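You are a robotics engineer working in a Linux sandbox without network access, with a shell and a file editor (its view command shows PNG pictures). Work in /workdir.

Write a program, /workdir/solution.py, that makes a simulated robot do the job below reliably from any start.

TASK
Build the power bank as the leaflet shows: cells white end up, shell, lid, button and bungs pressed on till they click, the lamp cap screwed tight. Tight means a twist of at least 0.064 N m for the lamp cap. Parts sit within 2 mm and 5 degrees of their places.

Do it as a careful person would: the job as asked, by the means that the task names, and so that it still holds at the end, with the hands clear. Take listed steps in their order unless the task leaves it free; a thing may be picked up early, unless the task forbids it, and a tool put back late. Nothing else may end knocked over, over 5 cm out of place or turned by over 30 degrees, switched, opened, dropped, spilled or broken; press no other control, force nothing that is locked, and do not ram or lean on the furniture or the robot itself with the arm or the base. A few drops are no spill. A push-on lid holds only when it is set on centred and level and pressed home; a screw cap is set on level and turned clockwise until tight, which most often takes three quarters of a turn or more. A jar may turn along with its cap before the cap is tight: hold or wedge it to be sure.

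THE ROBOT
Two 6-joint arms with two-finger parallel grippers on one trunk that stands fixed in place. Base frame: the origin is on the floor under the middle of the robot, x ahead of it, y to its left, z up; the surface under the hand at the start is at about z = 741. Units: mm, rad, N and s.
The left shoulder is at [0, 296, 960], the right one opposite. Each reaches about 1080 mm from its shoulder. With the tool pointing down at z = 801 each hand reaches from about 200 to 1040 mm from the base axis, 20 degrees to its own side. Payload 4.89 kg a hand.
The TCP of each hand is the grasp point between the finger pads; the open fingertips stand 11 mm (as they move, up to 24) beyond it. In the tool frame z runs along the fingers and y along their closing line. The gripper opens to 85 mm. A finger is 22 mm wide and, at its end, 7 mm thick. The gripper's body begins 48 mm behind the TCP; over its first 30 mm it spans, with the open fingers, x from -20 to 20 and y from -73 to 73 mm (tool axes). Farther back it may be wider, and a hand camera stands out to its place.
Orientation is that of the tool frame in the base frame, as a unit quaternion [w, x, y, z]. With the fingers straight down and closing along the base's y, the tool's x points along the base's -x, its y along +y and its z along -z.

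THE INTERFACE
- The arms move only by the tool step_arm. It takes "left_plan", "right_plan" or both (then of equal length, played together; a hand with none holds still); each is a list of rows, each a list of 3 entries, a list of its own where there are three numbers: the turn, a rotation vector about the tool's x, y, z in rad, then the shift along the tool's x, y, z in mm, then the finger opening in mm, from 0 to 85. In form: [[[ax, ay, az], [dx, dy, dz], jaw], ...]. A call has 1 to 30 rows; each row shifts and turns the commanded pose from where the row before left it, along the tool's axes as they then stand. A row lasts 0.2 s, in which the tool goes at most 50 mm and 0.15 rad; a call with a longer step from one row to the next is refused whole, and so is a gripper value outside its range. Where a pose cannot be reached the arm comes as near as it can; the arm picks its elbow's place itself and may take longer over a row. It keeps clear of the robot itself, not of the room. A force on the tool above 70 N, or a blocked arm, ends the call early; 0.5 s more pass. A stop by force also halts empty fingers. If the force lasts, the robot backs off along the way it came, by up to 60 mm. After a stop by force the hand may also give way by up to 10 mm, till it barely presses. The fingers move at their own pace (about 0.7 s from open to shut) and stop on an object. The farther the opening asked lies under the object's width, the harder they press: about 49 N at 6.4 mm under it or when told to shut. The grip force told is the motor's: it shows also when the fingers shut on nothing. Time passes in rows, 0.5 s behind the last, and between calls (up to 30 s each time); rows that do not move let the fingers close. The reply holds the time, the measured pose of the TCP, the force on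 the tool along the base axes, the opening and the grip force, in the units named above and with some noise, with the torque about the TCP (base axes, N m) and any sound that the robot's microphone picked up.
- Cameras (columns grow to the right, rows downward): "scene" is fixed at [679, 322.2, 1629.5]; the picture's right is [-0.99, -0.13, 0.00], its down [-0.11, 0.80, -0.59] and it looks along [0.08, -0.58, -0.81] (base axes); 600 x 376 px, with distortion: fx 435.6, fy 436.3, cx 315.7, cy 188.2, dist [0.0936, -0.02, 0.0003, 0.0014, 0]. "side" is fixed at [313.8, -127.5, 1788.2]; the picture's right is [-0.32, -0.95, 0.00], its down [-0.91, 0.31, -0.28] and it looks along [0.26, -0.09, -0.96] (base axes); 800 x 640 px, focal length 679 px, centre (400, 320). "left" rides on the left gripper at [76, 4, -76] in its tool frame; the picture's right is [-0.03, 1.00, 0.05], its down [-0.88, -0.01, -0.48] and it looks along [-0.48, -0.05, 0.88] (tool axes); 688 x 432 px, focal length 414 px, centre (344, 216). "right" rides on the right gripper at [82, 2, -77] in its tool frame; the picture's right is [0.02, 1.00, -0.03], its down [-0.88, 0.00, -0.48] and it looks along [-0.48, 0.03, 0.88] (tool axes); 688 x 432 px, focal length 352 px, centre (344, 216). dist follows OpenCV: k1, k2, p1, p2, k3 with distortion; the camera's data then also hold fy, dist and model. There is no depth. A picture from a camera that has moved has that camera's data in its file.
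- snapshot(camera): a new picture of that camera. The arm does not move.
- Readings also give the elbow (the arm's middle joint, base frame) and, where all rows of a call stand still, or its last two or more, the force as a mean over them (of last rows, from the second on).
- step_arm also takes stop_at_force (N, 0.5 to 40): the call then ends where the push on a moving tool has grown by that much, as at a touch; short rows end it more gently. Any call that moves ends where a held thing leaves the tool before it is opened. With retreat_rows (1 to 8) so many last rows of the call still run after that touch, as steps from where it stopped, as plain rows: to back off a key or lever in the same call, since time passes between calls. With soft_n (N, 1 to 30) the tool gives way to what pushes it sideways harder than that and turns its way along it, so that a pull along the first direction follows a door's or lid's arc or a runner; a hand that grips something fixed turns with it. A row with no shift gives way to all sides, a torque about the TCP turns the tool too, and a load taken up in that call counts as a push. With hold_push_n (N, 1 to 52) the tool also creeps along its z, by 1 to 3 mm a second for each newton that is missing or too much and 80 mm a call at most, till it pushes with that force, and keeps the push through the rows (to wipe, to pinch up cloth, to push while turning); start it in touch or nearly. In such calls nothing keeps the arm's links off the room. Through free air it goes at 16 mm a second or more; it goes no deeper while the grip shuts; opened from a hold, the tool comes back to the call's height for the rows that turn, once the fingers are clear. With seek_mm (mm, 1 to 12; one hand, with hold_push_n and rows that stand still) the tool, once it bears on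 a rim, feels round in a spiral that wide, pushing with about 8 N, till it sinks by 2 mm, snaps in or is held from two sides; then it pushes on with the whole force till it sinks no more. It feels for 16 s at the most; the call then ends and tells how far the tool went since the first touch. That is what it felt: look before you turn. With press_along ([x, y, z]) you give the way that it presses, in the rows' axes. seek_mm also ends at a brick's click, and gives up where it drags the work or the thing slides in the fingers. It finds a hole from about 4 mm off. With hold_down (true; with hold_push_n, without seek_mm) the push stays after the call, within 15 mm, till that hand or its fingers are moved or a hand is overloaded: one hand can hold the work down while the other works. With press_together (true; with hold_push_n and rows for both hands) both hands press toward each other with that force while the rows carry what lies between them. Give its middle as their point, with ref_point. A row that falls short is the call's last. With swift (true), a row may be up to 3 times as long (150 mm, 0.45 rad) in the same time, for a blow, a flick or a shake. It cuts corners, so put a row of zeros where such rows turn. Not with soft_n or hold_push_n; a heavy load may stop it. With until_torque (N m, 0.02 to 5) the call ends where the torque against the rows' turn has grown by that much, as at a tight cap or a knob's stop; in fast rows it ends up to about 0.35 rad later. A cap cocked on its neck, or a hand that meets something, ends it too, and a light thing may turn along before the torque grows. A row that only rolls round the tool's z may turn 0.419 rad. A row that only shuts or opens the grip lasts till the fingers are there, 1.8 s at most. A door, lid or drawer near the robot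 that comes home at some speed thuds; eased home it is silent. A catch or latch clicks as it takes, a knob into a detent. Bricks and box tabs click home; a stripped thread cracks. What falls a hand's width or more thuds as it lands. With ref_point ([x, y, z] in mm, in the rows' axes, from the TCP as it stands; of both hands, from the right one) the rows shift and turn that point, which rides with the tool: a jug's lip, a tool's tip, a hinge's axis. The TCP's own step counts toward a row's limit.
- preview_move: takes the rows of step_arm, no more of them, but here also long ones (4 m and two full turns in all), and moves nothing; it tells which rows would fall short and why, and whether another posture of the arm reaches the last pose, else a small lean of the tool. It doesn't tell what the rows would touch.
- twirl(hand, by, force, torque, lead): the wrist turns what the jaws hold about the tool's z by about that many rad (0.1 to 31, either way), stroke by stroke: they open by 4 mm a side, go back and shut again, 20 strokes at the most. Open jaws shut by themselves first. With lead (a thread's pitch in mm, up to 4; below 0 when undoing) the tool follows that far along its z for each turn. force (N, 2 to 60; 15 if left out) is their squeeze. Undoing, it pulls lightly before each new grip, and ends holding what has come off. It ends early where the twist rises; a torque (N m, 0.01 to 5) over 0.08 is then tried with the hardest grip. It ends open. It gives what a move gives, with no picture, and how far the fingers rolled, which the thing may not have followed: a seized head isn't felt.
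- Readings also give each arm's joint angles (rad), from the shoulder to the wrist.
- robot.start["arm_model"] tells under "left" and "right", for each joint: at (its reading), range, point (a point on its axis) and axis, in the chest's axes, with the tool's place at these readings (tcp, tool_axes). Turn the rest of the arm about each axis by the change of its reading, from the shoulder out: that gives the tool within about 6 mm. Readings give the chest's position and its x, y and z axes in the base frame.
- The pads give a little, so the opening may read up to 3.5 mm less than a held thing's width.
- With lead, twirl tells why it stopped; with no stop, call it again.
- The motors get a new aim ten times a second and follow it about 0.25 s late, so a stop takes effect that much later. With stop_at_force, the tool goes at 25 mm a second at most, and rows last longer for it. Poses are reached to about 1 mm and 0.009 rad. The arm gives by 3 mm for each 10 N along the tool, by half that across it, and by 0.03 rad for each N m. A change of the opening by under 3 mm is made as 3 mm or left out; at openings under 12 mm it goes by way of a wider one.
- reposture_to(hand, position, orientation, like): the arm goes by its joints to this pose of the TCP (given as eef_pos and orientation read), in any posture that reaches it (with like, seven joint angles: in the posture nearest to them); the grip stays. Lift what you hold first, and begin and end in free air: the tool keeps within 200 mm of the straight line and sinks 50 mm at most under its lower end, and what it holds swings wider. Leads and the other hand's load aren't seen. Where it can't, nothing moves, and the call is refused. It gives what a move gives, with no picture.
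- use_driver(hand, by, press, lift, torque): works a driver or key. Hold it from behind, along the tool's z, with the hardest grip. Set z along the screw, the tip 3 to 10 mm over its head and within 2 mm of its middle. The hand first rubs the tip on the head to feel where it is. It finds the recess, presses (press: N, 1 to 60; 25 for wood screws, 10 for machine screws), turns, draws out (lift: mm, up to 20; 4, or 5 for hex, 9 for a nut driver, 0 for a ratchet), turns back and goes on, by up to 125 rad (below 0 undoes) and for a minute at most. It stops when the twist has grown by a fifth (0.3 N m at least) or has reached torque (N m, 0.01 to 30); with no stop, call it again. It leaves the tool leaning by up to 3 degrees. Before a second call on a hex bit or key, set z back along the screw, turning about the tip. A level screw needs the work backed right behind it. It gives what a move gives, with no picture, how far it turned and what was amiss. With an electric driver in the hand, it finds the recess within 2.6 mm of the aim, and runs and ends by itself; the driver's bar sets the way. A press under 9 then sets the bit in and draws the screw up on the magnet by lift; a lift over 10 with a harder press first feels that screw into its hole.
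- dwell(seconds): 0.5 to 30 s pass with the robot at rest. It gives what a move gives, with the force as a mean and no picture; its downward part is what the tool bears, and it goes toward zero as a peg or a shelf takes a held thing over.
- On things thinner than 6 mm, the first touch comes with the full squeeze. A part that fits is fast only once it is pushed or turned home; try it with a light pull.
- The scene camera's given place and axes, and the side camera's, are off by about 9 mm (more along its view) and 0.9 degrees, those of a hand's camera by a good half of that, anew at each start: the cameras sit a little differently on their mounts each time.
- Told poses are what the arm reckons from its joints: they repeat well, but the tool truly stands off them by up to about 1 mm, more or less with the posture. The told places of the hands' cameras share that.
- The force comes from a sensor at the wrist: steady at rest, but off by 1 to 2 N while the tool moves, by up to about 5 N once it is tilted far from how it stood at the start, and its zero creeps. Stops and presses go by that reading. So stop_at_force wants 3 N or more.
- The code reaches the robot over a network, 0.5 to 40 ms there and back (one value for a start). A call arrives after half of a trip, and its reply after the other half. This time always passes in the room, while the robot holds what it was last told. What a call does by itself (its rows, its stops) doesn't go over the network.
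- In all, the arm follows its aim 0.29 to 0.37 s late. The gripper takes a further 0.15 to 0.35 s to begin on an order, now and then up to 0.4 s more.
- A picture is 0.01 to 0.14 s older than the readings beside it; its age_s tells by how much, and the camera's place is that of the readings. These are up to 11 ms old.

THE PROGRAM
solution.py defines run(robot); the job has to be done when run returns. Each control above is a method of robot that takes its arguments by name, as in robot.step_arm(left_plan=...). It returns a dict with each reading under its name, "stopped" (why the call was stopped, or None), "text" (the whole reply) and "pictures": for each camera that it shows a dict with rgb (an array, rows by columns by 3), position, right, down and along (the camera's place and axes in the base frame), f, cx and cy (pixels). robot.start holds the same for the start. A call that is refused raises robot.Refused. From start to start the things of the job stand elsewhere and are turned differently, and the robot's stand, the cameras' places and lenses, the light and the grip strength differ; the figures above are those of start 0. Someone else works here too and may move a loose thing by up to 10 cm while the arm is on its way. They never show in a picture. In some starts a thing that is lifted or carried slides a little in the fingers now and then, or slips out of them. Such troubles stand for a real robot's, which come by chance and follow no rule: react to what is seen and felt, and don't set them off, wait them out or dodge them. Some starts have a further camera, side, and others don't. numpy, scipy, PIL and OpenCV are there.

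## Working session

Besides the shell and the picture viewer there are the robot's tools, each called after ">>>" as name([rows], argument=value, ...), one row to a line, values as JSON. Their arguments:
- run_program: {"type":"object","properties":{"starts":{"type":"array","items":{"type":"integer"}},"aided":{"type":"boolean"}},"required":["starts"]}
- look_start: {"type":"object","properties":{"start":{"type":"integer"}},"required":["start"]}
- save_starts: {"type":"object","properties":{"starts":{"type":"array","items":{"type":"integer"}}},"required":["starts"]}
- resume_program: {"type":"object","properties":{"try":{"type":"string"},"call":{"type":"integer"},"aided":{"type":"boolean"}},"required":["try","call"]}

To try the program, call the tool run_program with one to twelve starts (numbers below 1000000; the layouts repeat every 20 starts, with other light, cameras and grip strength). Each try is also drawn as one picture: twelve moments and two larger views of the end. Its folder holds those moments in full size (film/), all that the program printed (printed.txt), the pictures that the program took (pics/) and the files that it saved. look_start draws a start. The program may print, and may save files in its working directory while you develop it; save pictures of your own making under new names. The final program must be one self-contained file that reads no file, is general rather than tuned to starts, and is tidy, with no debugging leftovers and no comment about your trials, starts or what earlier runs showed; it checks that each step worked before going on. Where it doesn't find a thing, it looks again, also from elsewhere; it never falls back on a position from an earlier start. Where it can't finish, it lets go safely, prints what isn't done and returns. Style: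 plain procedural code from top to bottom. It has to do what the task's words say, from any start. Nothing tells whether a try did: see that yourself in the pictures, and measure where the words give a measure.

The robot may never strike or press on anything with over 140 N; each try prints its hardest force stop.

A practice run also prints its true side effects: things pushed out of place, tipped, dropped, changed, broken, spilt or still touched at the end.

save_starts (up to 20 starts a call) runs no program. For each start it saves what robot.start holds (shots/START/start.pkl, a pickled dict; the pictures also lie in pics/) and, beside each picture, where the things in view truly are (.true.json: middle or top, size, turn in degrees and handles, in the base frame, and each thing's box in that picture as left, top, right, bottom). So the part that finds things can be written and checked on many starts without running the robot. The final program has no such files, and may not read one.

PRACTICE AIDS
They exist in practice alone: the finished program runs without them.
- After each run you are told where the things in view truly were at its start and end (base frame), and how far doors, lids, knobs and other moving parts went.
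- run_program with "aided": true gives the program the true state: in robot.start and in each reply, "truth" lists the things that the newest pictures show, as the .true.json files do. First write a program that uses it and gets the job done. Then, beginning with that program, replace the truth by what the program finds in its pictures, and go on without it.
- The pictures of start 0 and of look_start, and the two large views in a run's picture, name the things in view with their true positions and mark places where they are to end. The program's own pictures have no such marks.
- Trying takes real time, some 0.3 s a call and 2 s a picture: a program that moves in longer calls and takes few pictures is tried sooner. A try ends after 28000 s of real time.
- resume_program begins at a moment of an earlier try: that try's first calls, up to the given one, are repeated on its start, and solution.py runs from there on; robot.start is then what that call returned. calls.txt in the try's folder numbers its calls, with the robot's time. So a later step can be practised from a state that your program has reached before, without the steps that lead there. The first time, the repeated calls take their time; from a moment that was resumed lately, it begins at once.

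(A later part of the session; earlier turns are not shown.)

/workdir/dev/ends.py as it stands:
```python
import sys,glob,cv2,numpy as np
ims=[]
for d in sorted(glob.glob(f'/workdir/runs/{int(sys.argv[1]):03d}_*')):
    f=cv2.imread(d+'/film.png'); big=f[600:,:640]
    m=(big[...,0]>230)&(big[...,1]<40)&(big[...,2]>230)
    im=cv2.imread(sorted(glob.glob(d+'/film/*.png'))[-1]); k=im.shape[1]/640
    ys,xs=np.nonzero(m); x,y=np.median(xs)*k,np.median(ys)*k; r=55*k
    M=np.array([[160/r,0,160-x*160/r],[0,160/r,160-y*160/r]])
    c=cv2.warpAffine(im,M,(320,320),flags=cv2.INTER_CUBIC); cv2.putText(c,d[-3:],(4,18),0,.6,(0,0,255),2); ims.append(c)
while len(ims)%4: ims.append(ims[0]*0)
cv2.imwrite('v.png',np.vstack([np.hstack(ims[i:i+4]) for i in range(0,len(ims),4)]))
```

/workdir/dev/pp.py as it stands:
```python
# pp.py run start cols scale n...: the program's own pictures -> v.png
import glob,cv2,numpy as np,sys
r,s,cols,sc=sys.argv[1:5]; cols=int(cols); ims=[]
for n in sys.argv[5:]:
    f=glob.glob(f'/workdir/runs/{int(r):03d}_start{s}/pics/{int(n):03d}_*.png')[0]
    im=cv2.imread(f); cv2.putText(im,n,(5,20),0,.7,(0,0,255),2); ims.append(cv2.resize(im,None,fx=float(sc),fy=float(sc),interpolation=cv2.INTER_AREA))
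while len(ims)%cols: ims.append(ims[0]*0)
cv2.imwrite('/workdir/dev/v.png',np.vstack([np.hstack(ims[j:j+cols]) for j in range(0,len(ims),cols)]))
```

>>> run_program(starts=[284,285,286,287,288,289,290,291,292,293,294,295])

```text
start 284: the program ran to its end; ended at 1409 s after 810 calls; force stops 0; side effects: none; picture: runs/079_start284/film.png
truly, at the start (base frame, mm): purple cell middle [702.0, 195.0, 765.0], turned 48.0 degrees; purple cell middle [816.0, 46.0, 765.0], turned 61.0 degrees; purple cell middle [553.0, 37.0, 769.0], turned 29.0 degrees; purple cell middle [748.0, 103.0, 765.0], turned -115.0 degrees; purple cell middle [543.0, -3.0, 769.0], turned 179.0 degrees; purple cell middle [584.0, -14.0, 769.0], turned -139.0 degrees; purple cell middle [585.0, -203.0, 765.0], turned 175.0 degrees; purple cell middle [748.0, -178.0, 765.0], turned -99.0 degrees; fibre divider middle [710.0, 27.0, 768.0], turned -90.0 degrees; charging board middle [710.0, -18.0, 773.0], turned -90.0 degrees; cell spacer middle [539.0, -275.0, 740.0], turned -4.0 degrees; contact plate middle [820.0, -119.0, 747.0], turned 80.0 degrees; case shell middle [800.0, -463.0, 773.0], turned -97.0 degrees; case lid middle [860.0, 145.0, 740.0], turned 17.0 degrees; lamp cap middle [632.0, -356.0, 740.0], turned -64.0 degrees; button cap middle [578.0, -551.0, 737.0], turned -121.0 degrees
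truly, at the end (base frame, mm): purple cell middle [696.0, -198.0, 777.0], turned -14.0 degrees; purple cell middle [699.0, -122.0, 777.0], turned -5.0 degrees; purple cell middle [672.0, -146.0, 777.0], turned -59.0 degrees; purple cell middle [673.0, -121.0, 777.0], turned 162.0 degrees; purple cell middle [698.0, -147.0, 777.0], turned 144.0 degrees; purple cell middle [697.0, -173.0, 777.0], turned 114.0 degrees; purple cell middle [670.0, -197.0, 777.0], turned -26.0 degrees; fibre divider middle [682.0, -215.0, 776.0], turned -93.0 degrees; charging board middle [682.0, -233.0, 781.0], turned -93.0 degrees; cell spacer middle [685.0, -160.0, 810.0], turned 88.0 degrees; contact plate middle [685.0, -160.0, 818.0], turned 87.0 degrees; case shell middle [684.0, -178.0, 785.0], turned 87.0 degrees; case lid middle [684.0, -178.0, 829.0], turned -92.0 degrees; lamp cap middle [686.0, -135.0, 840.0], turned -29.0 degrees; button cap middle [684.0, -183.0, 837.0], turned -22.0 degrees; port bung middle [694.0, -235.0, 834.0], turned -92.0 degrees
the shell does not go in
the power bank is built

start 285: the program ran to its end; ended at 1744 s after 1023 calls; force stops 0; side effects: none; picture: runs/079_start285/film.png
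truly, at the start (base frame, mm): purple cell middle [714.0, 306.0, 762.0], turned -166.0 degrees; purple cell middle [688.0, 238.0, 765.0], turned -35.0 degrees; purple cell middle [557.0, 201.0, 762.0], turned -11.0 degrees; purple cell middle [684.0, 201.0, 765.0], turned 165.0 degrees; purple cell middle [642.0, 167.0, 765.0], turned 19.0 degrees; purple cell middle [681.0, 164.0, 765.0], turned 92.0 degrees; purple cell middle [638.0, 130.0, 765.0], turned -78.0 degrees; purple cell middle [616.0, 25.0, 762.0], turned 175.0 degrees; fibre divider middle [821.0, 196.0, 764.0], turned -109.0 degrees; charging board middle [808.0, 158.0, 769.0], turned -109.0 degrees; cell spacer middle [887.0, 381.0, 739.0], turned -166.0 degrees; contact plate middle [905.0, -2.0, 746.0], turned -92.0 degrees; case shell middle [938.0, -204.0, 757.0], turned 136.0 degrees; case lid middle [836.0, -290.0, 739.0], turned -84.0 degrees; lamp cap middle [702.0, -201.0, 738.0], turned -85.0 degrees; button cap middle [1014.0, -312.0, 736.0], turned -40.0 degrees
truly, at the end (base frame, mm): purple cell middle [774.0, -26.0, 773.0], turned -78.0 degrees; purple cell middle [751.0, -31.0, 773.0], turned 25.0 degrees; purple cell middle [758.0, 42.0, 773.0], turned -43.0 degrees; purple cell middle [740.0, 14.0, 773.0], turned -135.0 degrees; purple cell middle [745.0, -9.0, 773.0], turned 79.0 degrees; purple cell middle [763.0, 19.0, 773.0], turned 26.0 degrees; purple cell middle [769.0, -3.0, 773.0], turned -139.0 degrees; purple cell middle [734.0, 36.0, 773.0], turned 174.0 degrees; fibre divider middle [766.0, -44.0, 771.0], turned 104.0 degrees; charging board middle [771.0, -63.0, 776.0], turned 104.0 degrees; cell spacer middle [754.0, 5.0, 803.0], turned -77.0 degrees;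 contact plate middle [754.0, 4.0, 810.0], turned 103.0 degrees; case shell middle [758.0, -11.0, 780.0], turned 104.0 degrees; case lid middle [758.0, -11.0, 820.0], turned -77.0 degrees; lamp cap middle [749.0, 27.0, 830.0], turned 163.0 degrees; button cap middle [759.0, -15.0, 828.0], turned -153.0 degrees
the shell does not go in
the power bank is built

start 286: the program ran to its end; ended at 1198 s after 676 calls; force stops 0; side effects: none; picture: runs/079_start286/film.png
truly, at the start (base frame, mm): purple cell middle [751.0, -100.0, 776.0], turned -141.0 degrees; purple cell middle [653.0, -47.0, 780.0], turned -66.0 degrees; purple cell middle [605.0, -75.0, 780.0], turned -50.0 degrees; purple cell middle [644.0, -85.0, 780.0], turned 102.0 degrees; purple cell middle [595.0, -112.0, 780.0], turned -2.0 degrees; purple cell middle [635.0, -122.0, 780.0], turned 59.0 degrees; purple cell middle [586.0, -150.0, 780.0], turned 61.0 degrees; purple cell middle [823.0, -224.0, 776.0], turned -80.0 degrees; fibre divider middle [804.0, -123.0, 779.0], turned -113.0 degrees; charging board middle [787.0, -162.0, 784.0], turned -113.0 degrees; cell spacer middle [770.0, 10.0, 753.0], turned 86.0 degrees; contact plate middle [856.0, -317.0, 759.0], turned -120.0 degrees; case shell middle [800.0, -548.0, 771.0], turned 143.0 degrees; case lid middle [541.0, -302.0, 753.0], turned 6.0 degrees; lamp cap middle [578.0, -395.0, 752.0], turned -77.0 degrees; button cap middle [660.0, -422.0, 750.0], turned -112.0 degrees
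truly, at the end (base frame, mm): purple cell middle [718.0, -267.0, 788.0], turned -153.0 degrees; purple cell middle [714.0, -290.0, 788.0], turned -18.0 degrees; purple cell middle [733.0, -319.0, 788.0], turned -121.0 degrees; purple cell middle [738.0, -295.0, 788.0], turned 30.0 degrees; purple cell middle [704.0, -338.0, 788.0], turned 46.0 degrees; purple cell middle [708.0, -314.0, 788.0], turned 123.0 degrees; purple cell middle [728.0, -343.0, 788.0], turned -10.0 degrees; purple cell middle [743.0, -271.0, 788.0], turned -91.0 degrees; fibre divider middle [713.0, -357.0, 786.0], turned -102.0 degrees; charging board middle [708.0, -376.0, 791.0], turned -102.0 degrees; cell spacer middle [724.0, -305.0, 819.0], turned 78.0 degrees; contact plate middle [724.0, -305.0, 826.0], turned -101.0 degrees; case shell middle [720.0, -321.0, 795.0], turned 78.0 degrees; case lid middle [720.0, -321.0, 836.0], turned -102.0 degrees; lamp cap middle [728.0, -282.0, 847.0], turned 21.0 degrees; button cap middle [719.0, -326.0, 844.0], turned -131.0 degrees
the power bank is built

start 287: the program ran to its end; ended at 1246 s after 712 calls; force stops 0; side effects: none; picture: runs/079_start287/film.png
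truly, at the start (base frame, mm): purple cell middle [646.0, -33.0, 769.0], turned -105.0 degrees; purple cell middle [632.0, -104.0, 773.0], turned 138.0 degrees; purple cell middle [587.0, -132.0, 773.0], turned -158.0 degrees; purple cell middle [624.0, -141.0, 773.0], turned 52.0 degrees; purple cell middle [579.0, -168.0, 773.0], turned -146.0 degrees; purple cell middle [617.0, -177.0, 773.0], turned 5.0 degrees; purple cell middle [571.0, -205.0, 773.0], turned 114.0 degrees; purple cell middle [519.0, -297.0, 769.0], turned 156.0 degrees; fibre divider middle [708.0, -198.0, 772.0], turned -100.0 degrees; charging board middle [701.0, -238.0, 777.0], turned -100.0 degrees; cell spacer middle [436.0, -190.0, 747.0], turned -80.0 degrees; contact plate middle [714.0, -420.0, 754.0], turned -99.0 degrees; case shell middle [610.0, -655.0, 776.0], turned -97.0 degrees; case lid middle [381.0, -343.0, 747.0], turned -153.0 degrees; lamp cap middle [613.0, -526.0, 746.0], turned -144.0 degrees; button cap middle [696.0, -421.0, 744.0], turned -121.0 degrees
truly, at the end (base frame, mm): purple cell middle [617.0, -333.0, 781.0], turned -127.0 degrees; purple cell middle [614.0, -356.0, 781.0], turned 71.0 degrees; purple cell middle [590.0, -352.0, 781.0], turned 90.0 degrees; purple cell middle [587.0, -375.0, 781.0], turned -61.0 degrees; purple cell middle [611.0, -378.0, 781.0], turned 146.0 degrees; purple cell middle [584.0, -398.0, 781.0], turned -108.0 degrees; purple cell middle [608.0, -401.0, 781.0], turned 47.0 degrees; purple cell middle [593.0, -330.0, 781.0], turned 148.0 degrees; fibre divider middle [594.0, -415.0, 779.0], turned 83.0 degrees; charging board middle [592.0, -431.0, 784.0], turned 83.0 degrees; cell spacer middle [601.0, -366.0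, 811.0], turned 83.0 degrees; contact plate middle [600.0, -366.0, 817.0], turned -97.0 degrees; case shell middle [598.0, -382.0, 787.0], turned -97.0 degrees; case lid middle [598.0, -382.0, 827.0], turned -97.0 degrees; lamp cap middle [603.0, -343.0, 837.0], turned -174.0 degrees; button cap middle [598.0, -386.0, 835.0], turned -59.0 degrees
the power bank is built

start 288: the program ran to its end; ended at 1356 s after 750 calls; force stops 0; side effects: none; picture: runs/079_start288/film.png
truly, at the start (base frame, mm): purple cell middle [492.0, 132.0, 769.0], turned -62.0 degrees; purple cell middle [727.0, 173.0, 773.0], turned -170.0 degrees; purple cell middle [687.0, 136.0, 773.0], turned 14.0 degrees; purple cell middle [727.0, 136.0, 773.0], turned -81.0 degrees; purple cell middle [687.0, 99.0, 773.0], turned -151.0 degrees; purple cell middle [726.0, 98.0, 773.0], turned 125.0 degrees; purple cell middle [668.0, -6.0, 769.0], turned -156.0 degrees; purple cell middle [671.0, -143.0, 769.0], turned -123.0 degrees; fibre divider middle [850.0, 47.0, 772.0], turned -113.0 degrees; charging board middle [834.0, 9.0, 777.0], turned -113.0 degrees; cell spacer middle [846.0, -138.0, 756.0], turned 95.0 degrees; contact plate middle [831.0, 161.0, 744.0], turned 166.0 degrees; case shell middle [938.0, -462.0, 765.0], turned 121.0 degrees; case lid middle [769.0, -329.0, 747.0], turned -171.0 degrees; lamp cap middle [655.0, -320.0, 746.0], turned 13.0 degrees; button cap middle [597.0, -186.0, 744.0], turned -101.0 degrees
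truly, at the end (base frame, mm): purple cell middle [770.0, -103.0, 781.0], turned -106.0 degrees; purple cell middle [770.0, -126.0, 781.0], turned 116.0 degrees; purple cell middle [746.0, -149.0, 781.0], turned 60.0 degrees; purple cell middle [770.0, -149.0, 781.0], turned -155.0 degrees; purple cell middle [746.0, -173.0, 781.0], turned -91.0 degrees; purple cell middle [770.0, -173.0, 781.0], turned 51.0 degrees; purple cell middle [745.0, -126.0, 781.0], turned -96.0 degrees; purple cell middle [745.0, -103.0, 781.0], turned -122.0 degrees; fibre divider middle [758.0, -188.0, 779.0], turned -89.0 degrees; charging board middle [759.0, -209.0, 784.0], turned -89.0 degrees; cell spacer middle [758.0, -138.0, 811.0], turned 91.0 degrees; contact plate middle [757.0, -138.0, 818.0], turned 91.0 degrees; case shell middle [758.0, -154.0, 788.0], turned 91.0 degrees; case lid middle [758.0, -154.0, 828.0], turned -89.0 degrees; lamp cap middle [757.0, -115.0, 838.0], turned -93.0 degrees; button cap middle [758.0, -159.0, 836.0], turned -98.0 degrees
the power bank is built

start 289: the program ran to its end; ended at 1533 s after 814 calls; force stops 0; side effects: none; picture: runs/079_start289/film.png
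truly, at the start (base frame, mm): purple cell middle [526.0, 116.0, 779.0], turned -6.0 degrees; purple cell middle [672.0, -9.0, 779.0], turned -26.0 degrees; purple cell middle [521.0, 3.0, 783.0], turned 7.0 degrees; purple cell middle [559.0, 19.0, 783.0], turned 172.0 degrees; purple cell middle [537.0, -34.0, 783.0], turned 117.0 degrees; purple cell middle [575.0, -17.0, 783.0], turned -79.0 degrees; purple cell middle [496.0, -246.0, 779.0], turned 127.0 degrees; purple cell middle [561.0, -148.0, 779.0], turned -15.0 degrees; fibre divider middle [774.0, -43.0, 781.0], turned -71.0 degrees; charging board middle [789.0, -84.0, 787.0], turned -71.0 degrees; cell spacer middle [760.0, -345.0, 765.0], turned 92.0 degrees; contact plate middle [752.0, 60.0, 752.0], turned -115.0 degrees; case shell middle [757.0, -501.0, 786.0], turned -101.0 degrees; case lid middle [558.0, -409.0, 755.0], turned -40.0 degrees; lamp cap middle [845.0, -569.0, 754.0], turned 161.0 degrees; button cap middle [561.0, -255.0, 751.0], turned 115.0 degrees
truly, at the end (base frame, mm): purple cell middle [622.0, -207.0, 791.0], turned 34.0 degrees; purple cell middle [650.0, -183.0, 791.0], turned -61.0 degrees; purple cell middle [620.0, -232.0, 791.0], turned 52.0 degrees; purple cell middle [646.0, -234.0, 791.0], turned 77.0 degrees; purple cell middle [648.0, -208.0, 791.0], turned 68.0 degrees; purple cell middle [618.0, -256.0, 791.0], turned -23.0 degrees; purple cell middle [644.0, -259.0, 791.0], turned 138.0 degrees; purple cell middle [624.0, -182.0, 791.0], turned -22.0 degrees; fibre divider middle [629.0, -275.0, 789.0], turned 85.0 degrees; charging board middle [628.0, -291.0, 795.0], turned 85.0 degrees; cell spacer middle [634.0, -220.0, 823.0], turned -95.0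 degrees; contact plate middle [634.0, -220.0, 830.0], turned -95.0 degrees; case shell middle [632.0, -237.0, 798.0], turned 85.0 degrees; case lid middle [632.0, -237.0, 841.0], turned -95.0 degrees; lamp cap middle [636.0, -196.0, 852.0], turned -2.0 degrees; button cap middle [632.0, -242.0, 849.0], turned 129.0 degrees
the cell slipped out of the fingers
the plate slipped out of the fingers
the button slipped out of the fingers
the bung slipped out of the fingers
the power bank is built

start 290: the program ran to its end; ended at 1240 s after 698 calls; force stops 0; side effects: none; picture: runs/079_start290/film.png
truly, at the start (base frame, mm): purple cell middle [549.0, -40.0, 772.0], turned 24.0 degrees; purple cell middle [742.0, 62.0, 777.0], turned 165.0 degrees; purple cell middle [684.0, 49.0, 777.0], turned -58.0 degrees; purple cell middle [721.0, 27.0, 777.0], turned -160.0 degrees; purple cell middle [663.0, 14.0, 777.0], turned 18.0 degrees; purple cell middle [700.0, -8.0, 777.0], turned 76.0 degrees; purple cell middle [642.0, -21.0, 777.0], turned 175.0 degrees; purple cell middle [844.0, -361.0, 772.0], turned 64.0 degrees; fibre divider middle [794.0, -50.0, 775.0], turned -98.0 degrees; charging board middle [788.0, -94.0, 781.0], turned -98.0 degrees; cell spacer middle [851.0, -212.0, 758.0], turned 86.0 degrees; contact plate middle [905.0, 94.0, 744.0], turned 163.0 degrees; case shell middle [856.0, -528.0, 767.0], turned 105.0 degrees; case lid middle [724.0, -408.0, 748.0], turned 0.0 degrees; lamp cap middle [713.0, -599.0, 747.0], turned -56.0 degrees; button cap middle [713.0, -532.0, 744.0], turned -135.0 degrees
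truly, at the end (base frame, mm): purple cell middle [737.0, -171.0, 785.0], turned -11.0 degrees; purple cell middle [710.0, -169.0, 785.0], turned 146.0 degrees; purple cell middle [706.0, -220.0, 785.0], turned -4.0 degrees; purple cell middle [735.0, -197.0, 785.0], turned 119.0 degrees; purple cell middle [730.0, -248.0, 785.0], turned -62.0 degrees; purple cell middle [703.0, -245.0, 785.0], turned 145.0 degrees; purple cell middle [732.0, -223.0, 785.0], turned 95.0 degrees; purple cell middle [708.0, -194.0, 785.0], turned 148.0 degrees; fibre divider middle [715.0, -263.0, 783.0], turned -95.0 degrees; charging board middle [713.0, -281.0, 789.0], turned -95.0 degrees; cell spacer middle [720.0, -209.0, 818.0], turned 85.0 degrees; contact plate middle [720.0, -209.0, 825.0], turned 85.0 degrees; case shell middle [718.0, -226.0, 792.0], turned -95.0 degrees; case lid middle [718.0, -226.0, 836.0], turned -95.0 degrees; lamp cap middle [722.0, -183.0, 847.0], turned 29.0 degrees; button cap middle [718.0, -231.0, 845.0], turned 167.0 degrees
the cap is no longer between the fingers
the power bank is built

start 291: the program ran to its end; ended at 1303 s after 694 calls; force stops 0; side effects: none; picture: runs/079_start291/film.png
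truly, at the start (base frame, mm): purple cell middle [558.0, 91.0, 782.0], turned -24.0 degrees; purple cell middle [769.0, 255.0, 786.0], turned -85.0 degrees; purple cell middle [729.0, 211.0, 786.0], turned -33.0 degrees; purple cell middle [772.0, 214.0, 786.0], turned 40.0 degrees; purple cell middle [732.0, 169.0, 786.0], turned 165.0 degrees; purple cell middle [776.0, 172.0, 786.0], turned 143.0 degrees; purple cell middle [675.0, -192.0, 782.0], turned -59.0 degrees; purple cell middle [768.0, -220.0, 782.0], turned 53.0 degrees; fibre divider middle [875.0, 164.0, 784.0], turned -114.0 degrees; charging board middle [856.0, 123.0, 790.0], turned -114.0 degrees; cell spacer middle [621.0, -20.0, 756.0], turned -99.0 degrees; contact plate middle [927.0, -118.0, 763.0], turned -78.0 degrees; case shell middle [1081.0, -331.0, 776.0], turned 28.0 degrees; case lid middle [899.0, -358.0, 757.0], turned -73.0 degrees; lamp cap middle [672.0, -346.0, 756.0], turned -62.0 degrees; button cap middle [737.0, -80.0, 753.0], turned 123.0 degrees
truly, at the end (base frame, mm): purple cell middle [788.0, -5.0, 794.0], turned -31.0 degrees; purple cell middle [825.0, -80.0, 794.0], turned -3.0 degrees; purple cell middle [795.0, -57.0, 794.0], turned 34.0 degrees; purple cell middle [799.0, -83.0, 794.0], turned 92.0 degrees; purple cell middle [819.0, -28.0, 794.0], turned 157.0 degrees; purple cell middle [823.0, -54.0, 794.0], turned 30.0 degrees; purple cell middle [792.0, -31.0, 794.0], turned 23.0 degrees; purple cell middle [816.0, -1.0, 794.0], turned 60.0 degrees; fibre divider middle [815.0, -102.0, 793.0], turned 97.0 degrees; charging board middle [817.0, -121.0, 798.0], turned 97.0 degrees; cell spacer middle [807.0, -42.0, 828.0], turned -83.0 degrees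; contact plate middle [807.0, -43.0, 836.0], turned -83.0 degrees; case shell middle [809.0, -61.0, 802.0], turned 97.0 degrees; case lid middle [809.0, -61.0, 847.0], turned -83.0 degrees; lamp cap middle [804.0, -17.0, 858.0], turned -18.0 degrees; button cap middle [810.0, -66.0, 856.0], turned 122.0 degrees
the power bank is built

start 292: the program ran to its end; ended at 1166 s after 667 calls; force stops 0; side effects: none; picture: runs/079_start292/film.png
truly, at the start (base frame, mm): purple cell middle [535.0, 304.0, 768.0], turned -86.0 degrees; purple cell middle [667.0, 212.0, 772.0], turned -154.0 degrees; purple cell middle [615.0, 195.0, 772.0], turned 65.0 degrees; purple cell middle [651.0, 178.0, 772.0], turned -90.0 degrees; purple cell middle [599.0, 160.0, 772.0], turned -54.0 degrees; purple cell middle [635.0, 143.0, 772.0], turned -135.0 degrees; purple cell middle [633.0, -82.0, 768.0], turned -30.0 degrees; purple cell middle [788.0, 77.0, 768.0], turned 114.0 degrees; fibre divider middle [765.0, 165.0, 770.0], turned -66.0 degrees; charging board middle [782.0, 127.0, 775.0], turned -66.0 degrees; cell spacer middle [831.0, -25.0, 755.0], turned -77.0 degrees; contact plate middle [612.0, 13.0, 742.0], turned -12.0 degrees; case shell middle [863.0, -176.0, 763.0], turned 90.0 degrees; case lid middle [482.0, -150.0, 745.0], turned 66.0 degrees; lamp cap middle [759.0, -109.0, 744.0], turned -175.0 degrees; button cap middle [752.0, -226.0, 742.0], turned 70.0 degrees
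truly, at the end (base frame, mm): purple cell middle [686.0, 37.0, 779.0], turned -105.0 degrees; purple cell middle [715.0, 19.0, 779.0], turned 143.0 degrees; purple cell middle [720.0, -5.0, 779.0], turned -14.0 degrees; purple cell middle [695.0, -9.0, 779.0], turned -18.0 degrees; purple cell middle [700.0, -33.0, 779.0], turned 17.0 degrees; purple cell middle [691.0, 14.0, 779.0], turned -63.0 degrees; purple cell middle [710.0, 42.0, 779.0], turned -35.0 degrees; purple cell middle [725.0, -28.0, 779.0], turned 80.0 degrees; fibre divider middle [715.0, -46.0, 778.0], turned -79.0 degrees; charging board middle [719.0, -66.0, 783.0], turned 101.0 degrees; cell spacer middle [706.0, 5.0, 810.0], turned -78.0 degrees; contact plate middle [706.0, 5.0, 817.0], turned 102.0 degrees; case shell middle [709.0, -12.0, 786.0], turned -79.0 degrees; case lid middle [709.0, -12.0, 827.0], turned -79.0 degrees; lamp cap middle [701.0, 27.0, 838.0], turned -138.0 degrees; button cap middle [710.0, -16.0, 835.0], turned 85.0 degrees
the power bank is built

start 293: the program ran to its end; ended at 1443 s after 748 calls; force stops 0; side effects: none; picture: runs/079_start293/film.png
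truly, at the start (base frame, mm): purple cell middle [563.0, 159.0, 784.0], turned -113.0 degrees; purple cell middle [694.0, 278.0, 788.0], turned 154.0 degrees; purple cell middle [666.0, 222.0, 788.0], turned -88.0 degrees; purple cell middle [709.0, 237.0, 788.0], turned 28.0 degrees; purple cell middle [681.0, 181.0, 788.0], turned 132.0 degrees; purple cell middle [724.0, 197.0, 788.0], turned -99.0 degrees; purple cell middle [696.0, 141.0, 788.0], turned -103.0 degrees; purple cell middle [858.0, 111.0, 784.0], turned 76.0 degrees; fibre divider middle [800.0, 222.0, 787.0], turned -71.0 degrees; charging board middle [816.0, 178.0, 793.0], turned -71.0 degrees; cell spacer middle [872.0, 368.0, 758.0], turned -177.0 degrees; contact plate middle [909.0, -5.0, 765.0], turned -53.0 degrees; case shell middle [1078.0, -283.0, 779.0], turned -144.0 degrees; case lid middle [901.0, -337.0, 758.0], turned -101.0 degrees; lamp cap middle [930.0, -155.0, 757.0], turned 45.0 degrees; button cap middle [740.0, -88.0, 754.0], turned -153.0 degrees
truly, at the end (base frame, mm): purple cell middle [752.0, 51.0, 797.0], turned -130.0 degrees; purple cell middle [792.0, 5.0, 797.0], turned 77.0 degrees; purple cell middle [780.0, 57.0, 797.0], turned -135.0 degrees; purple cell middle [798.0, -21.0, 797.0], turned -37.0 degrees; purple cell middle [759.0, 24.0, 797.0], turned 176.0 degrees; purple cell middle [771.0, -28.0, 797.0], turned -41.0 degrees; purple cell middle [786.0, 31.0, 797.0], turned -165.0 degrees; purple cell middle [764.0, -1.0, 797.0], turned 149.0 degrees; fibre divider middle [788.0, -44.0, 795.0], turned -77.0 degrees; charging board middle [793.0, -65.0, 801.0], turned -77.0 degrees; cell spacer middle [775.0, 15.0, 832.0], turned -77.0 degrees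; contact plate middle [775.0, 14.0, 840.0], turned 103.0 degrees; case shell middle [779.0, -4.0, 805.0], turned -77.0 degrees; case lid middle [779.0, -4.0, 851.0], turned -77.0 degrees; lamp cap middle [769.0, 40.0, 863.0], turned 166.0 degrees; button cap middle [781.0, -9.0, 860.0], turned -157.0 degrees
the plate is no longer between the fingers
the power bank is built

start 294: the program ran to its end; ended at 1445 s after 793 calls; force stops 0; side effects: none; picture: runs/079_start294/film.png
truly, at the start (base frame, mm): purple cell middle [506.0, -43.0, 781.0], turned -19.0 degrees; purple cell middle [696.0, 41.0, 785.0], turned 97.0 degrees; purple cell middle [649.0, 8.0, 785.0], turned -153.0 degrees; purple cell middle [690.0, 2.0, 785.0], turned 63.0 degrees; purple cell middle [643.0, -31.0, 785.0], turned 108.0 degrees; purple cell middle [684.0, -37.0, 785.0], turned 41.0 degrees; purple cell middle [638.0, -70.0, 785.0], turned -119.0 degrees; purple cell middle [576.0, -282.0, 781.0], turned 89.0 degrees; fibre divider middle [815.0, -174.0, 784.0], turned -121.0 degrees; charging board middle [793.0, -211.0, 789.0], turned -121.0 degrees; cell spacer middle [832.0, -1.0, 757.0], turned -94.0 degrees; contact plate middle [788.0, -328.0, 764.0], turned -81.0 degrees; case shell middle [779.0, -570.0, 776.0], turned -12.0 degrees; case lid middle [642.0, -537.0, 758.0], turned -96.0 degrees; lamp cap middle [526.0, -420.0, 757.0], turned -85.0 degrees; button cap middle [561.0, -446.0, 754.0], turned 93.0 degrees
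truly, at the end (base frame, mm): purple cell middle [690.0, -226.0, 793.0], turned -61.0 degrees; purple cell middle [659.0, -246.0, 793.0], turned 145.0 degrees; purple cell middle [680.0, -275.0, 793.0], turned 127.0 degrees; purple cell middle [685.0, -250.0, 793.0], turned -23.0 degrees; purple cell middle [650.0, -294.0, 793.0], turned 157.0 degrees; purple cell middle [655.0, -270.0, 793.0], turned 105.0 degrees; purple cell middle [675.0, -299.0, 793.0], turned 170.0 degrees; purple cell middle [664.0, -222.0, 793.0], turned 92.0 degrees; fibre divider middle [659.0, -314.0, 792.0], turned -102.0 degrees; charging board middle [655.0, -329.0, 797.0], turned -102.0 degrees; cell spacer middle [670.0, -260.0, 825.0], turned -102.0 degrees; contact plate middle [670.0, -260.0, 832.0], turned 78.0 degrees; case shell middle [666.0, -277.0, 800.0], turned 78.0 degrees; case lid middle [666.0, -277.0, 842.0], turned -101.0 degrees; lamp cap middle [674.0, -236.0, 854.0], turned -150.0 degrees; button cap middle [665.0, -282.0, 851.0], turned 121.0 degrees
the cell slipped out of the fingers
the shell slipped out of the fingers
the power bank is built

start 295: the program ran to its end; ended at 1327 s after 750 calls; force stops 0; side effects: none; picture: runs/079_start295/film.png
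truly, at the start (base frame, mm): purple cell middle [541.0, 180.0, 777.0], turned 104.0 degrees; purple cell middle [656.0, 197.0, 777.0], turned -166.0 degrees; purple cell middle [614.0, 102.0, 781.0], turned 154.0 degrees; purple cell middle [657.0, 101.0, 781.0], turned -54.0 degrees; purple cell middle [613.0, 61.0, 781.0], turned 93.0 degrees; purple cell middle [656.0, 60.0, 781.0], turned 63.0 degrees; purple cell middle [619.0, -90.0, 777.0], turned -7.0 degrees; purple cell middle [869.0, -66.0, 777.0], turned 164.0 degrees; fibre divider middle [838.0, 178.0, 780.0], turned -75.0 degrees; charging board middle [849.0, 135.0, 785.0], turned -75.0 degrees; cell spacer middle [752.0, 275.0, 752.0], turned 37.0 degrees; contact plate middle [904.0, -16.0, 759.0], turned -57.0 degrees; case shell middle [967.0, -274.0, 785.0], turned -35.0 degrees; case lid middle [797.0, -184.0, 753.0], turned 57.0 degrees; lamp cap middle [824.0, -287.0, 752.0], turned 67.0 degrees; button cap middle [939.0, -119.0, 749.0], turned -163.0 degrees
truly, at the end (base frame, mm): purple cell middle [741.0, 7.0, 789.0], turned 160.0 degrees; purple cell middle [777.0, -37.0, 789.0], turned 132.0 degrees; purple cell middle [772.0, -12.0, 789.0], turned 91.0 degrees; purple cell middle [766.0, 12.0, 789.0], turned -117.0 degrees; purple cell middle [751.0, -42.0, 789.0], turned 165.0 degrees; purple cell middle [746.0, -18.0, 789.0], turned 134.0 degrees; purple cell middle [762.0, 37.0, 789.0], turned -10.0 degrees; purple cell middle [736.0, 32.0, 789.0], turned 176.0 degrees; fibre divider middle [767.0, -60.0, 788.0], turned -78.0 degrees; charging board middle [771.0, -78.0, 794.0], turned -78.0 degrees; cell spacer middle [756.0, -3.0, 823.0], turned 102.0 degrees; contact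 plate middle [756.0, -3.0, 830.0], turned 102.0 degrees; case shell middle [760.0, -20.0, 797.0], turned -78.0 degrees; case lid middle [760.0, -20.0, 841.0], turned -78.0 degrees; lamp cap middle [751.0, 22.0, 852.0], turned -14.0 degrees; button cap middle [761.0, -25.0, 850.0], turned -140.0 degrees
the spacer could not be reached, as the fingers met something
the power bank is built
```

```bash
cd /workdir/dev; cp -r src src_078; python3 ends.py 79; for s in 284 285; do echo $s; ls ../runs/079_start$s/pics | grep png | sort -n | sed 's/_right.png//;s/_left.png/L/' | tail -90 | tr '\n' ' '; echo; done; cat > g35.py <<'E'
import numpy as np
D={284:([682,-215,776],[682,-233,781],[685,-160,810],[685,-160,818],[684,-178,785],[684,-178,829],[686,-135,840],[684,-183,837],-92.5),
285:([766,-44,771],[771,-63,776],[754,5,803],[754,4,810],[758,-11,780],[758,-11,820],[749,27,830],[759,-15,828],-76.5),
286:([713,-357,786],[708,-376,791],[724,-305,819],[724,-305,826],[720,-321,795],[720,-321,836],[728,-282,847],[719,-326,844],-102),
287:([594,-415,779],[592,-431,784],[601,-366,811],[600,-366,817],[598,-382,787],[598,-382,827],[603,-343,837],[598,-386,835],-97),
288:([758,-188,779],[759,-209,784],[758,-138,811],[757,-138,818],[758,-154,788],[758,-154,828],[757,-115,838],[758,-159,836],-89),
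289:([629,-275,789],[628,-291,795],[634,-220,823],[634,-220,830],[632,-237,798],[632,-237,841],[636,-196,852],[632,-242,849],-95),
290:([715,-263,783],[713,-281,789],[720,-209,818],[720,-209,825],[718,-226,792],[718,-226,836],[722,-183,847],[718,-231,845],-95),
291:([815,-102,793],[817,-121,798],[807,-42,828],[807,-43,836],[809,-61,802],[809,-61,847],[804,-17,858],[810,-66,856],-83),
292:([715,-46,778],[719,-66,783],[706,5,810],[706,5,817],[709,-12,786],[709,-12,827],[701,27,838],[710,-16,835],-78.8),
293:([788,-44,795],[793,-65,801],[775,15,832],[775,14,840],[779,-4,805],[779,-4,851],[769,40,863],[781,-9,860],-77),
294:([659,-314,792],[655,-329,797],[670,-260,825],[670,-260,832],[666,-277,800],[666,-277,842],[674,-236,854],[665,-282,851],-101.7),
295:([767,-60,788],[771,-78,794],[756,-3,823],[756,-3,830],[760,-20,797],[760,-20,841],[751,22,852],[761,-25,850],-78)}
exec("nom="+open('g31.py').read().split("\nnom=")[1])
E
python3 g35.py
```

```text
284
221 223 225 237 241 252 254 256 258 264 268 282 284 286 288 294 298 307 309 311 313 322 327 334 336 339 341 352 356 370 372 374 376 388 392 404 406 408 410 416 420 434 436 438 440 448 454 469 502 563 577 579 590 596 632 634 636 639L 642L 650L 656L 672 674 685 689 706 708 710 721 725 740 742 749 753 762 765 775 779 793 795 809 811 813 815 820 825 841 843 849 853 
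285
342L 345L 351L 355L 365L 398L 400L 404 406 417 421 435 437 439 443L 446L 457L 461L 477 479 489 493 505 507 509 511 516 522 535 537 539 541 543 555 559 566 568 572 577 589 591 596 600 615 650 716 722 758 825 827 829 832 834 836 838 840 842 847 851 887 889 891 893 899 904 913 916 918 929 935 949 951 957 961 977 979 984 988 996 998 1012 1014 1016 1018 1022 1026 1060 1062 1073 1077 
divider board spacer plate shell lid cap button
284 1.026 [2.  2.4 0.9 0.3 0.4 0.5 0.4 0.3] [-1.9 -2.4]
285 0.932 [1.6 1.6 0.8 0.6 0.1 0.2 0.3 0.5] [-1.5  1.4]
286 0.959 [0.6 2.5 0.6 0.5 0.3 0.3 0.8 0.4] [-0.   2.3]
287 0.931 [2.1 2.7 0.8 0.4 0.3 0.3 0.1 0.4] [-2.  -2.7]
288 0.935 [1.9 2.5 0.8 0.6 0.4 0.3 0.3 0.5] [-1.8  2.4]
289 0.995 [0.1 1.9 0.5 0.5 0.4 0.5 0.8 0.2] [ 0.1 -1.8]
290 1.027 [2.2 2.6 0.4 0.5 0.4 0.4 0.2 0.5] [-2.1 -2.5]
291 1.053 [1.8 1.7 1.  0.2 0.4 0.3 0.4 0.5] [1.5 1.7]
292 0.957 [1.9 1.8 0.7 0.6 0.2 0.2 1.1 0.2] [-1.6  1.5]
293 1.078 [0.5 2.3 0.9 0.2 0.3 0.3 0.4 0.6] [0.1 2.3]
294 0.999 [1.4 3.  0.5 0.5 0.3 0.5 0.9 0.4] [-0.4 -2.9]
295 1.026 [1.9 1.9 0.3 0.4 0.2 0.3 0.2 0.5] [1.4 1.4]
```

View /workdir/dev/v.png

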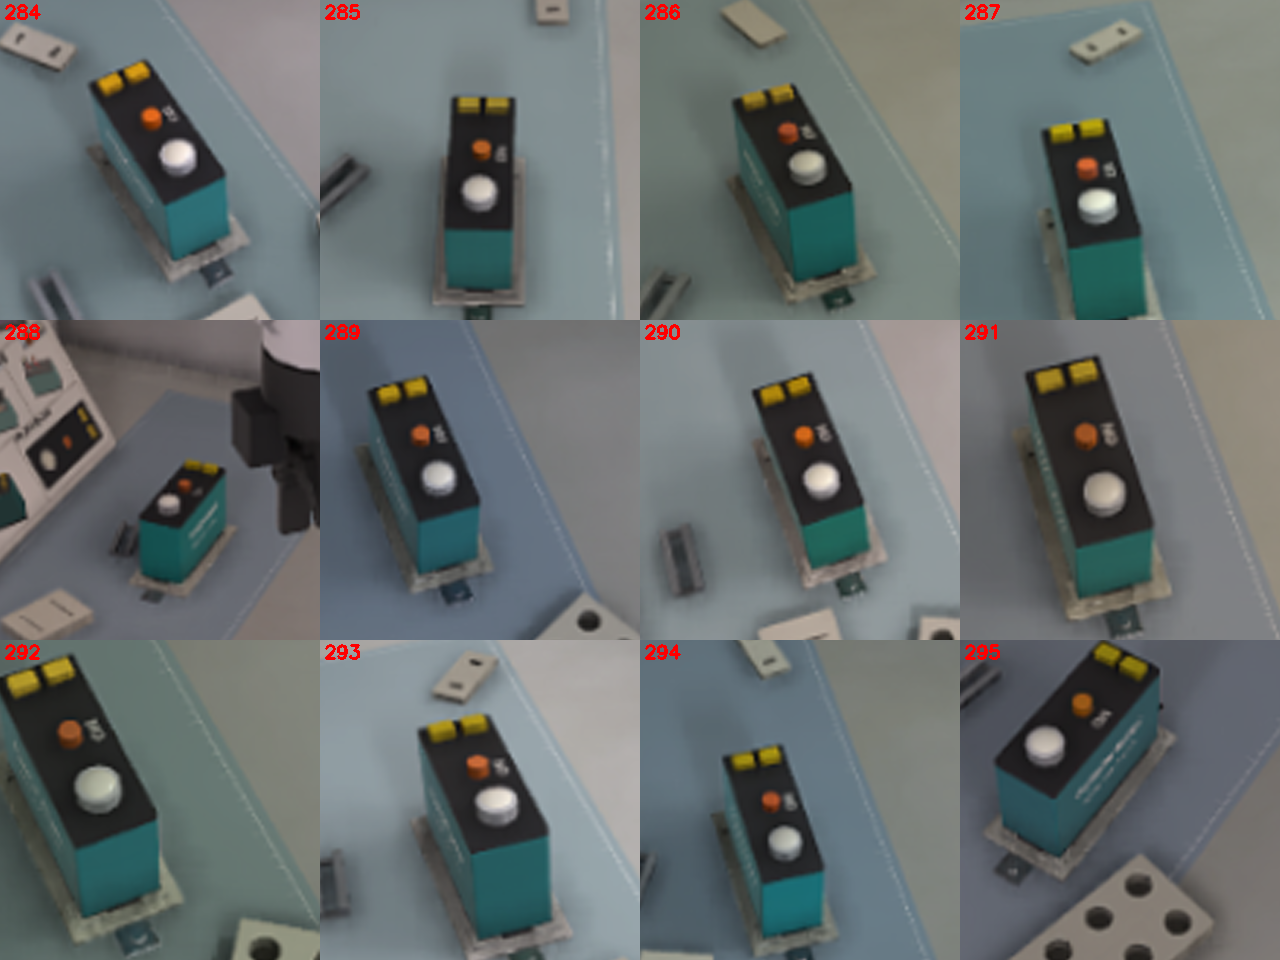

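```bash
cd /workdir/dev; python3 pp.py 79 284 4 0.48 448 454 469 502 563 590 596 632; cp v.png a.png; python3 pp.py 79 285 4 0.48 596 600 615 650 716 758 847 851; python3 -c "
import cv2,numpy as np
cv2.imwrite('v.png',np.vstack([cv2.imread(f) for f in ('a.png','v.png')]))"; rm a.png
```

```text
(no output)
```

View /workdir/dev/v.png

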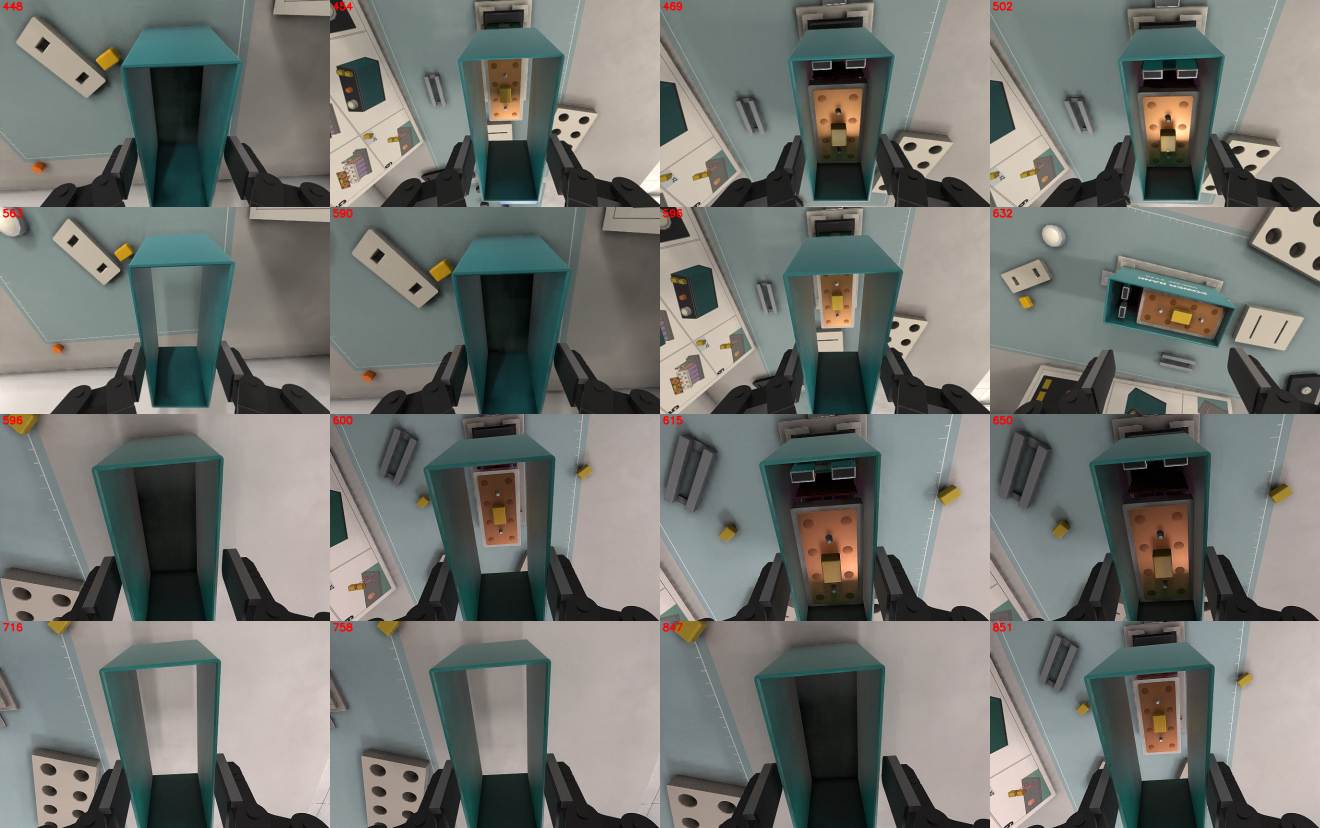

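>>> save_starts(starts=[284,285])

```text
shots/284: start.pkl, pics/000_scene.true.json, pics/000_right.true.json, pics/000_left.true.json, pics/000_side.true.json
shots/285: start.pkl, pics/000_scene.true.json, pics/000_right.true.json, pics/000_left.true.json, pics/000_side.true.json
```

```bash
cd /workdir/dev; sed -n '/^def outline_samples/,$p' src/e_see.py | head -130; grep -h -A3 "^[0-9]* shell" ../runs/06[037]*/notes.txt | grep "in hand" | sort -k7 | cut -c1-70 | awk '{print}' | grep -i "slid"
```

```text
def outline_samples(view, camera, pose, size, loops):
    """Points on a part's outlines with their outward directions in the picture, loop by loop."""
    source = apply(invert(pose), camera[:3, 3]) / size
    for loop in loops:
        corners = loop["points"]
        if loop["facing"] and loop["facing"] * (source - corners[0])[loop["axis"]] < 0.15 * length(source):
            continue
        pixels = project(view, apply(pose, corners * size), camera).astype(np.float32)
        order = cv2.convexHull(pixels, returnPoints=False).ravel()
        points, normals = [], []
        for i, j in zip(order, np.roll(order, -1)):
            span = length(corners[j] - corners[i])
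            trim = min(loop.get("round", 0) / span, 0.4)
            count = int(np.clip(max(span / 2.5, length(pixels[j] - pixels[i]) / 5), 1, 24))
            t = trim + (1 - 2 * trim) * (np.arange(count)[:, None] + .5) / count
            points += list(corners[i] * (1 - t) + corners[j] * t)
            normals += [unit((pixels[j] - pixels[i])[::-1] * [1, -1])] * count
        points, normals = np.array(points), np.array(normals)
        seen = sample(view["free"], project(view, apply(pose, points * size), camera), cv2.INTER_NEAREST) > 0
        seen &= points[:, 2] < loop["upto"]
        if "well" in loop:
            depth, radius = loop["well"]
            mouth = points + (source - points) * depth / (source[2] - points[:, 2:])
            seen &= length((mouth - corners.mean(0))[:, :2]) < radius
        if seen.any():
            yield points[seen], normals[seen], loop


def signed(fall, sign):
    return sign * fall if sign else np.abs(fall)


def edge_points(image, pixels, normals, sign, reach):
    """The steepest fall (sign 1), rise (sign -1) or either (sign 0) of the image along each outward normal."""
    steps = np.arange(-reach - 1, reach + 1.01, 0.25)
    profile = sample(image, pixels[:, None] + steps[:, None] * normals[:, None], cv2.INTER_CUBIC)
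    slope = signed(profile[:, :-4] - profile[:, 4:], sign)
    best = np.clip(slope.argmax(1), 1, slope.shape[1] - 2)
    before, peak, after = (slope[np.arange(len(best)), best + k] for k in (-1, 0, 1))
    offset = steps[best + 2] + 0.125 * np.clip((before - after) / np.minimum(before - 2 * peak + after, -1e-6), -2, 2)
    return pixels + offset[:, None] * normals, (np.abs(offset) < reach) & (peak > 3.5)


def fit(views, loops, pose, axes, spread, reaches=(6, 3, 2)):
    """Moves a part till its outlines lie on the pictures' edges.

    spread gives the uncertainty of the shift and the turn in the frame axes, then,
    if wanted, of the scale and of the camera's shift and turn; 0 holds a value fixed.
    Returns the pose, the share of the outline that was met, the scale and the camera's error.
    """
    spread = np.r_[spread, np.zeros(13 - len(spread))]

    def unpack(free):
        x = np.zeros(13)
        x[spread > 0] = free * spread[spread > 0]
        return (axes @ shift(*x[:3]) @ spin(*x[3:6]) @ invert(axes) @ pose, STATE["scale"] * (1 + x[6]),
                shift(*x[7:10]) @ spin(*x[10:]))

    def misses(free):
        place, size, off = unpack(free)
        return np.concatenate([((project(view, apply(place, points * size), camera @ off) - edges) * normals).sum(1)
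                               for view, camera, points, edges, normals in matches])

    free = np.zeros((spread > 0).sum())
    for reach in reaches:
        place, size, off = unpack(free)
        matches, total = [], 0
        for view in views:
            camera, found = eye(view) @ off, []
            for points, normals, loop in outline_samples(view, camera, place, size, loops):
                pixels = project(view, apply(place, points * size), camera)
                edges, good = edge_points(channel(view, loop["channel"]), pixels, normals, loop["sign"], reach)
                found.append((points[good], edges[good], normals[good]))
                total += len(points)
            if found:
                matches.append((view, eye(view), *map(np.concatenate, zip(*found))))
        if sum(len(match[2]) for match in matches) < max(8, total / 5):
            return pose, 0.0, STATE["scale"], np.eye(4)
        soft = max(0.5, reach / 4)
        free = least_squares(lambda x: np.r_[soft * np.arcsinh(misses(x) / soft), 0.6 * x], free,
                             loss="soft_l1", f_scale=2 * soft, max_nfev=12, xtol=1e-3).x
    place, size, off = unpack(free)
    return place, (np.abs(misses(free)) < 1).sum() / total, size, off


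def edge_scores(views, loops, poses):
    """How well the outlines meet the pictures' edges, for an array of poses that look much alike."""
    scores = np.zeros(len(poses))
    for view in views:
        for points, normals, loop in outline_samples(view, eye(view), poses[len(poses) // 2], STATE["scale"], loops):
            pixels = project(view, np.einsum("pij,nj->pni", poses[:, :3, :3], points * STATE["scale"])
                             + poses[:, None, :3, 3])
            image = channel(view, loop["channel"])
            fall = signed(sample(image, pixels - 2 * normals) - sample(image, pixels + 2 * normals), loop["sign"])
            scores += (np.clip(fall, -10, 25) * sample(view["free"], pixels, cv2.INTER_NEAREST)).sum(1)
    return scores


def best_of(views, loops, poses):
    return poses[edge_scores(views, loops, np.array(poses)).argmax()]


762 in hand 0.3 0.67 [-0.   0.  29.9  0. ] SLID
536 in hand 0.56 0.64 [-0.   0.4  6.2  0. ] SLID
457 in hand 0.8 0.99 [-0.  -0.1  6.6 -0. ] SLID
708 in hand 0.82 0.66 [-1.  -0.5  6.9  0. ] SLID
490 in hand 0.34 0.34 [-1.4  1.   1.5 -0. ] SLID
1206 in hand 0.53 0.55 [ 0.   1.3 10.6 -0. ] SLID
741 in hand 0.76 0.97 [ 0.  -0.5  3.8 -0. ] SLID
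```

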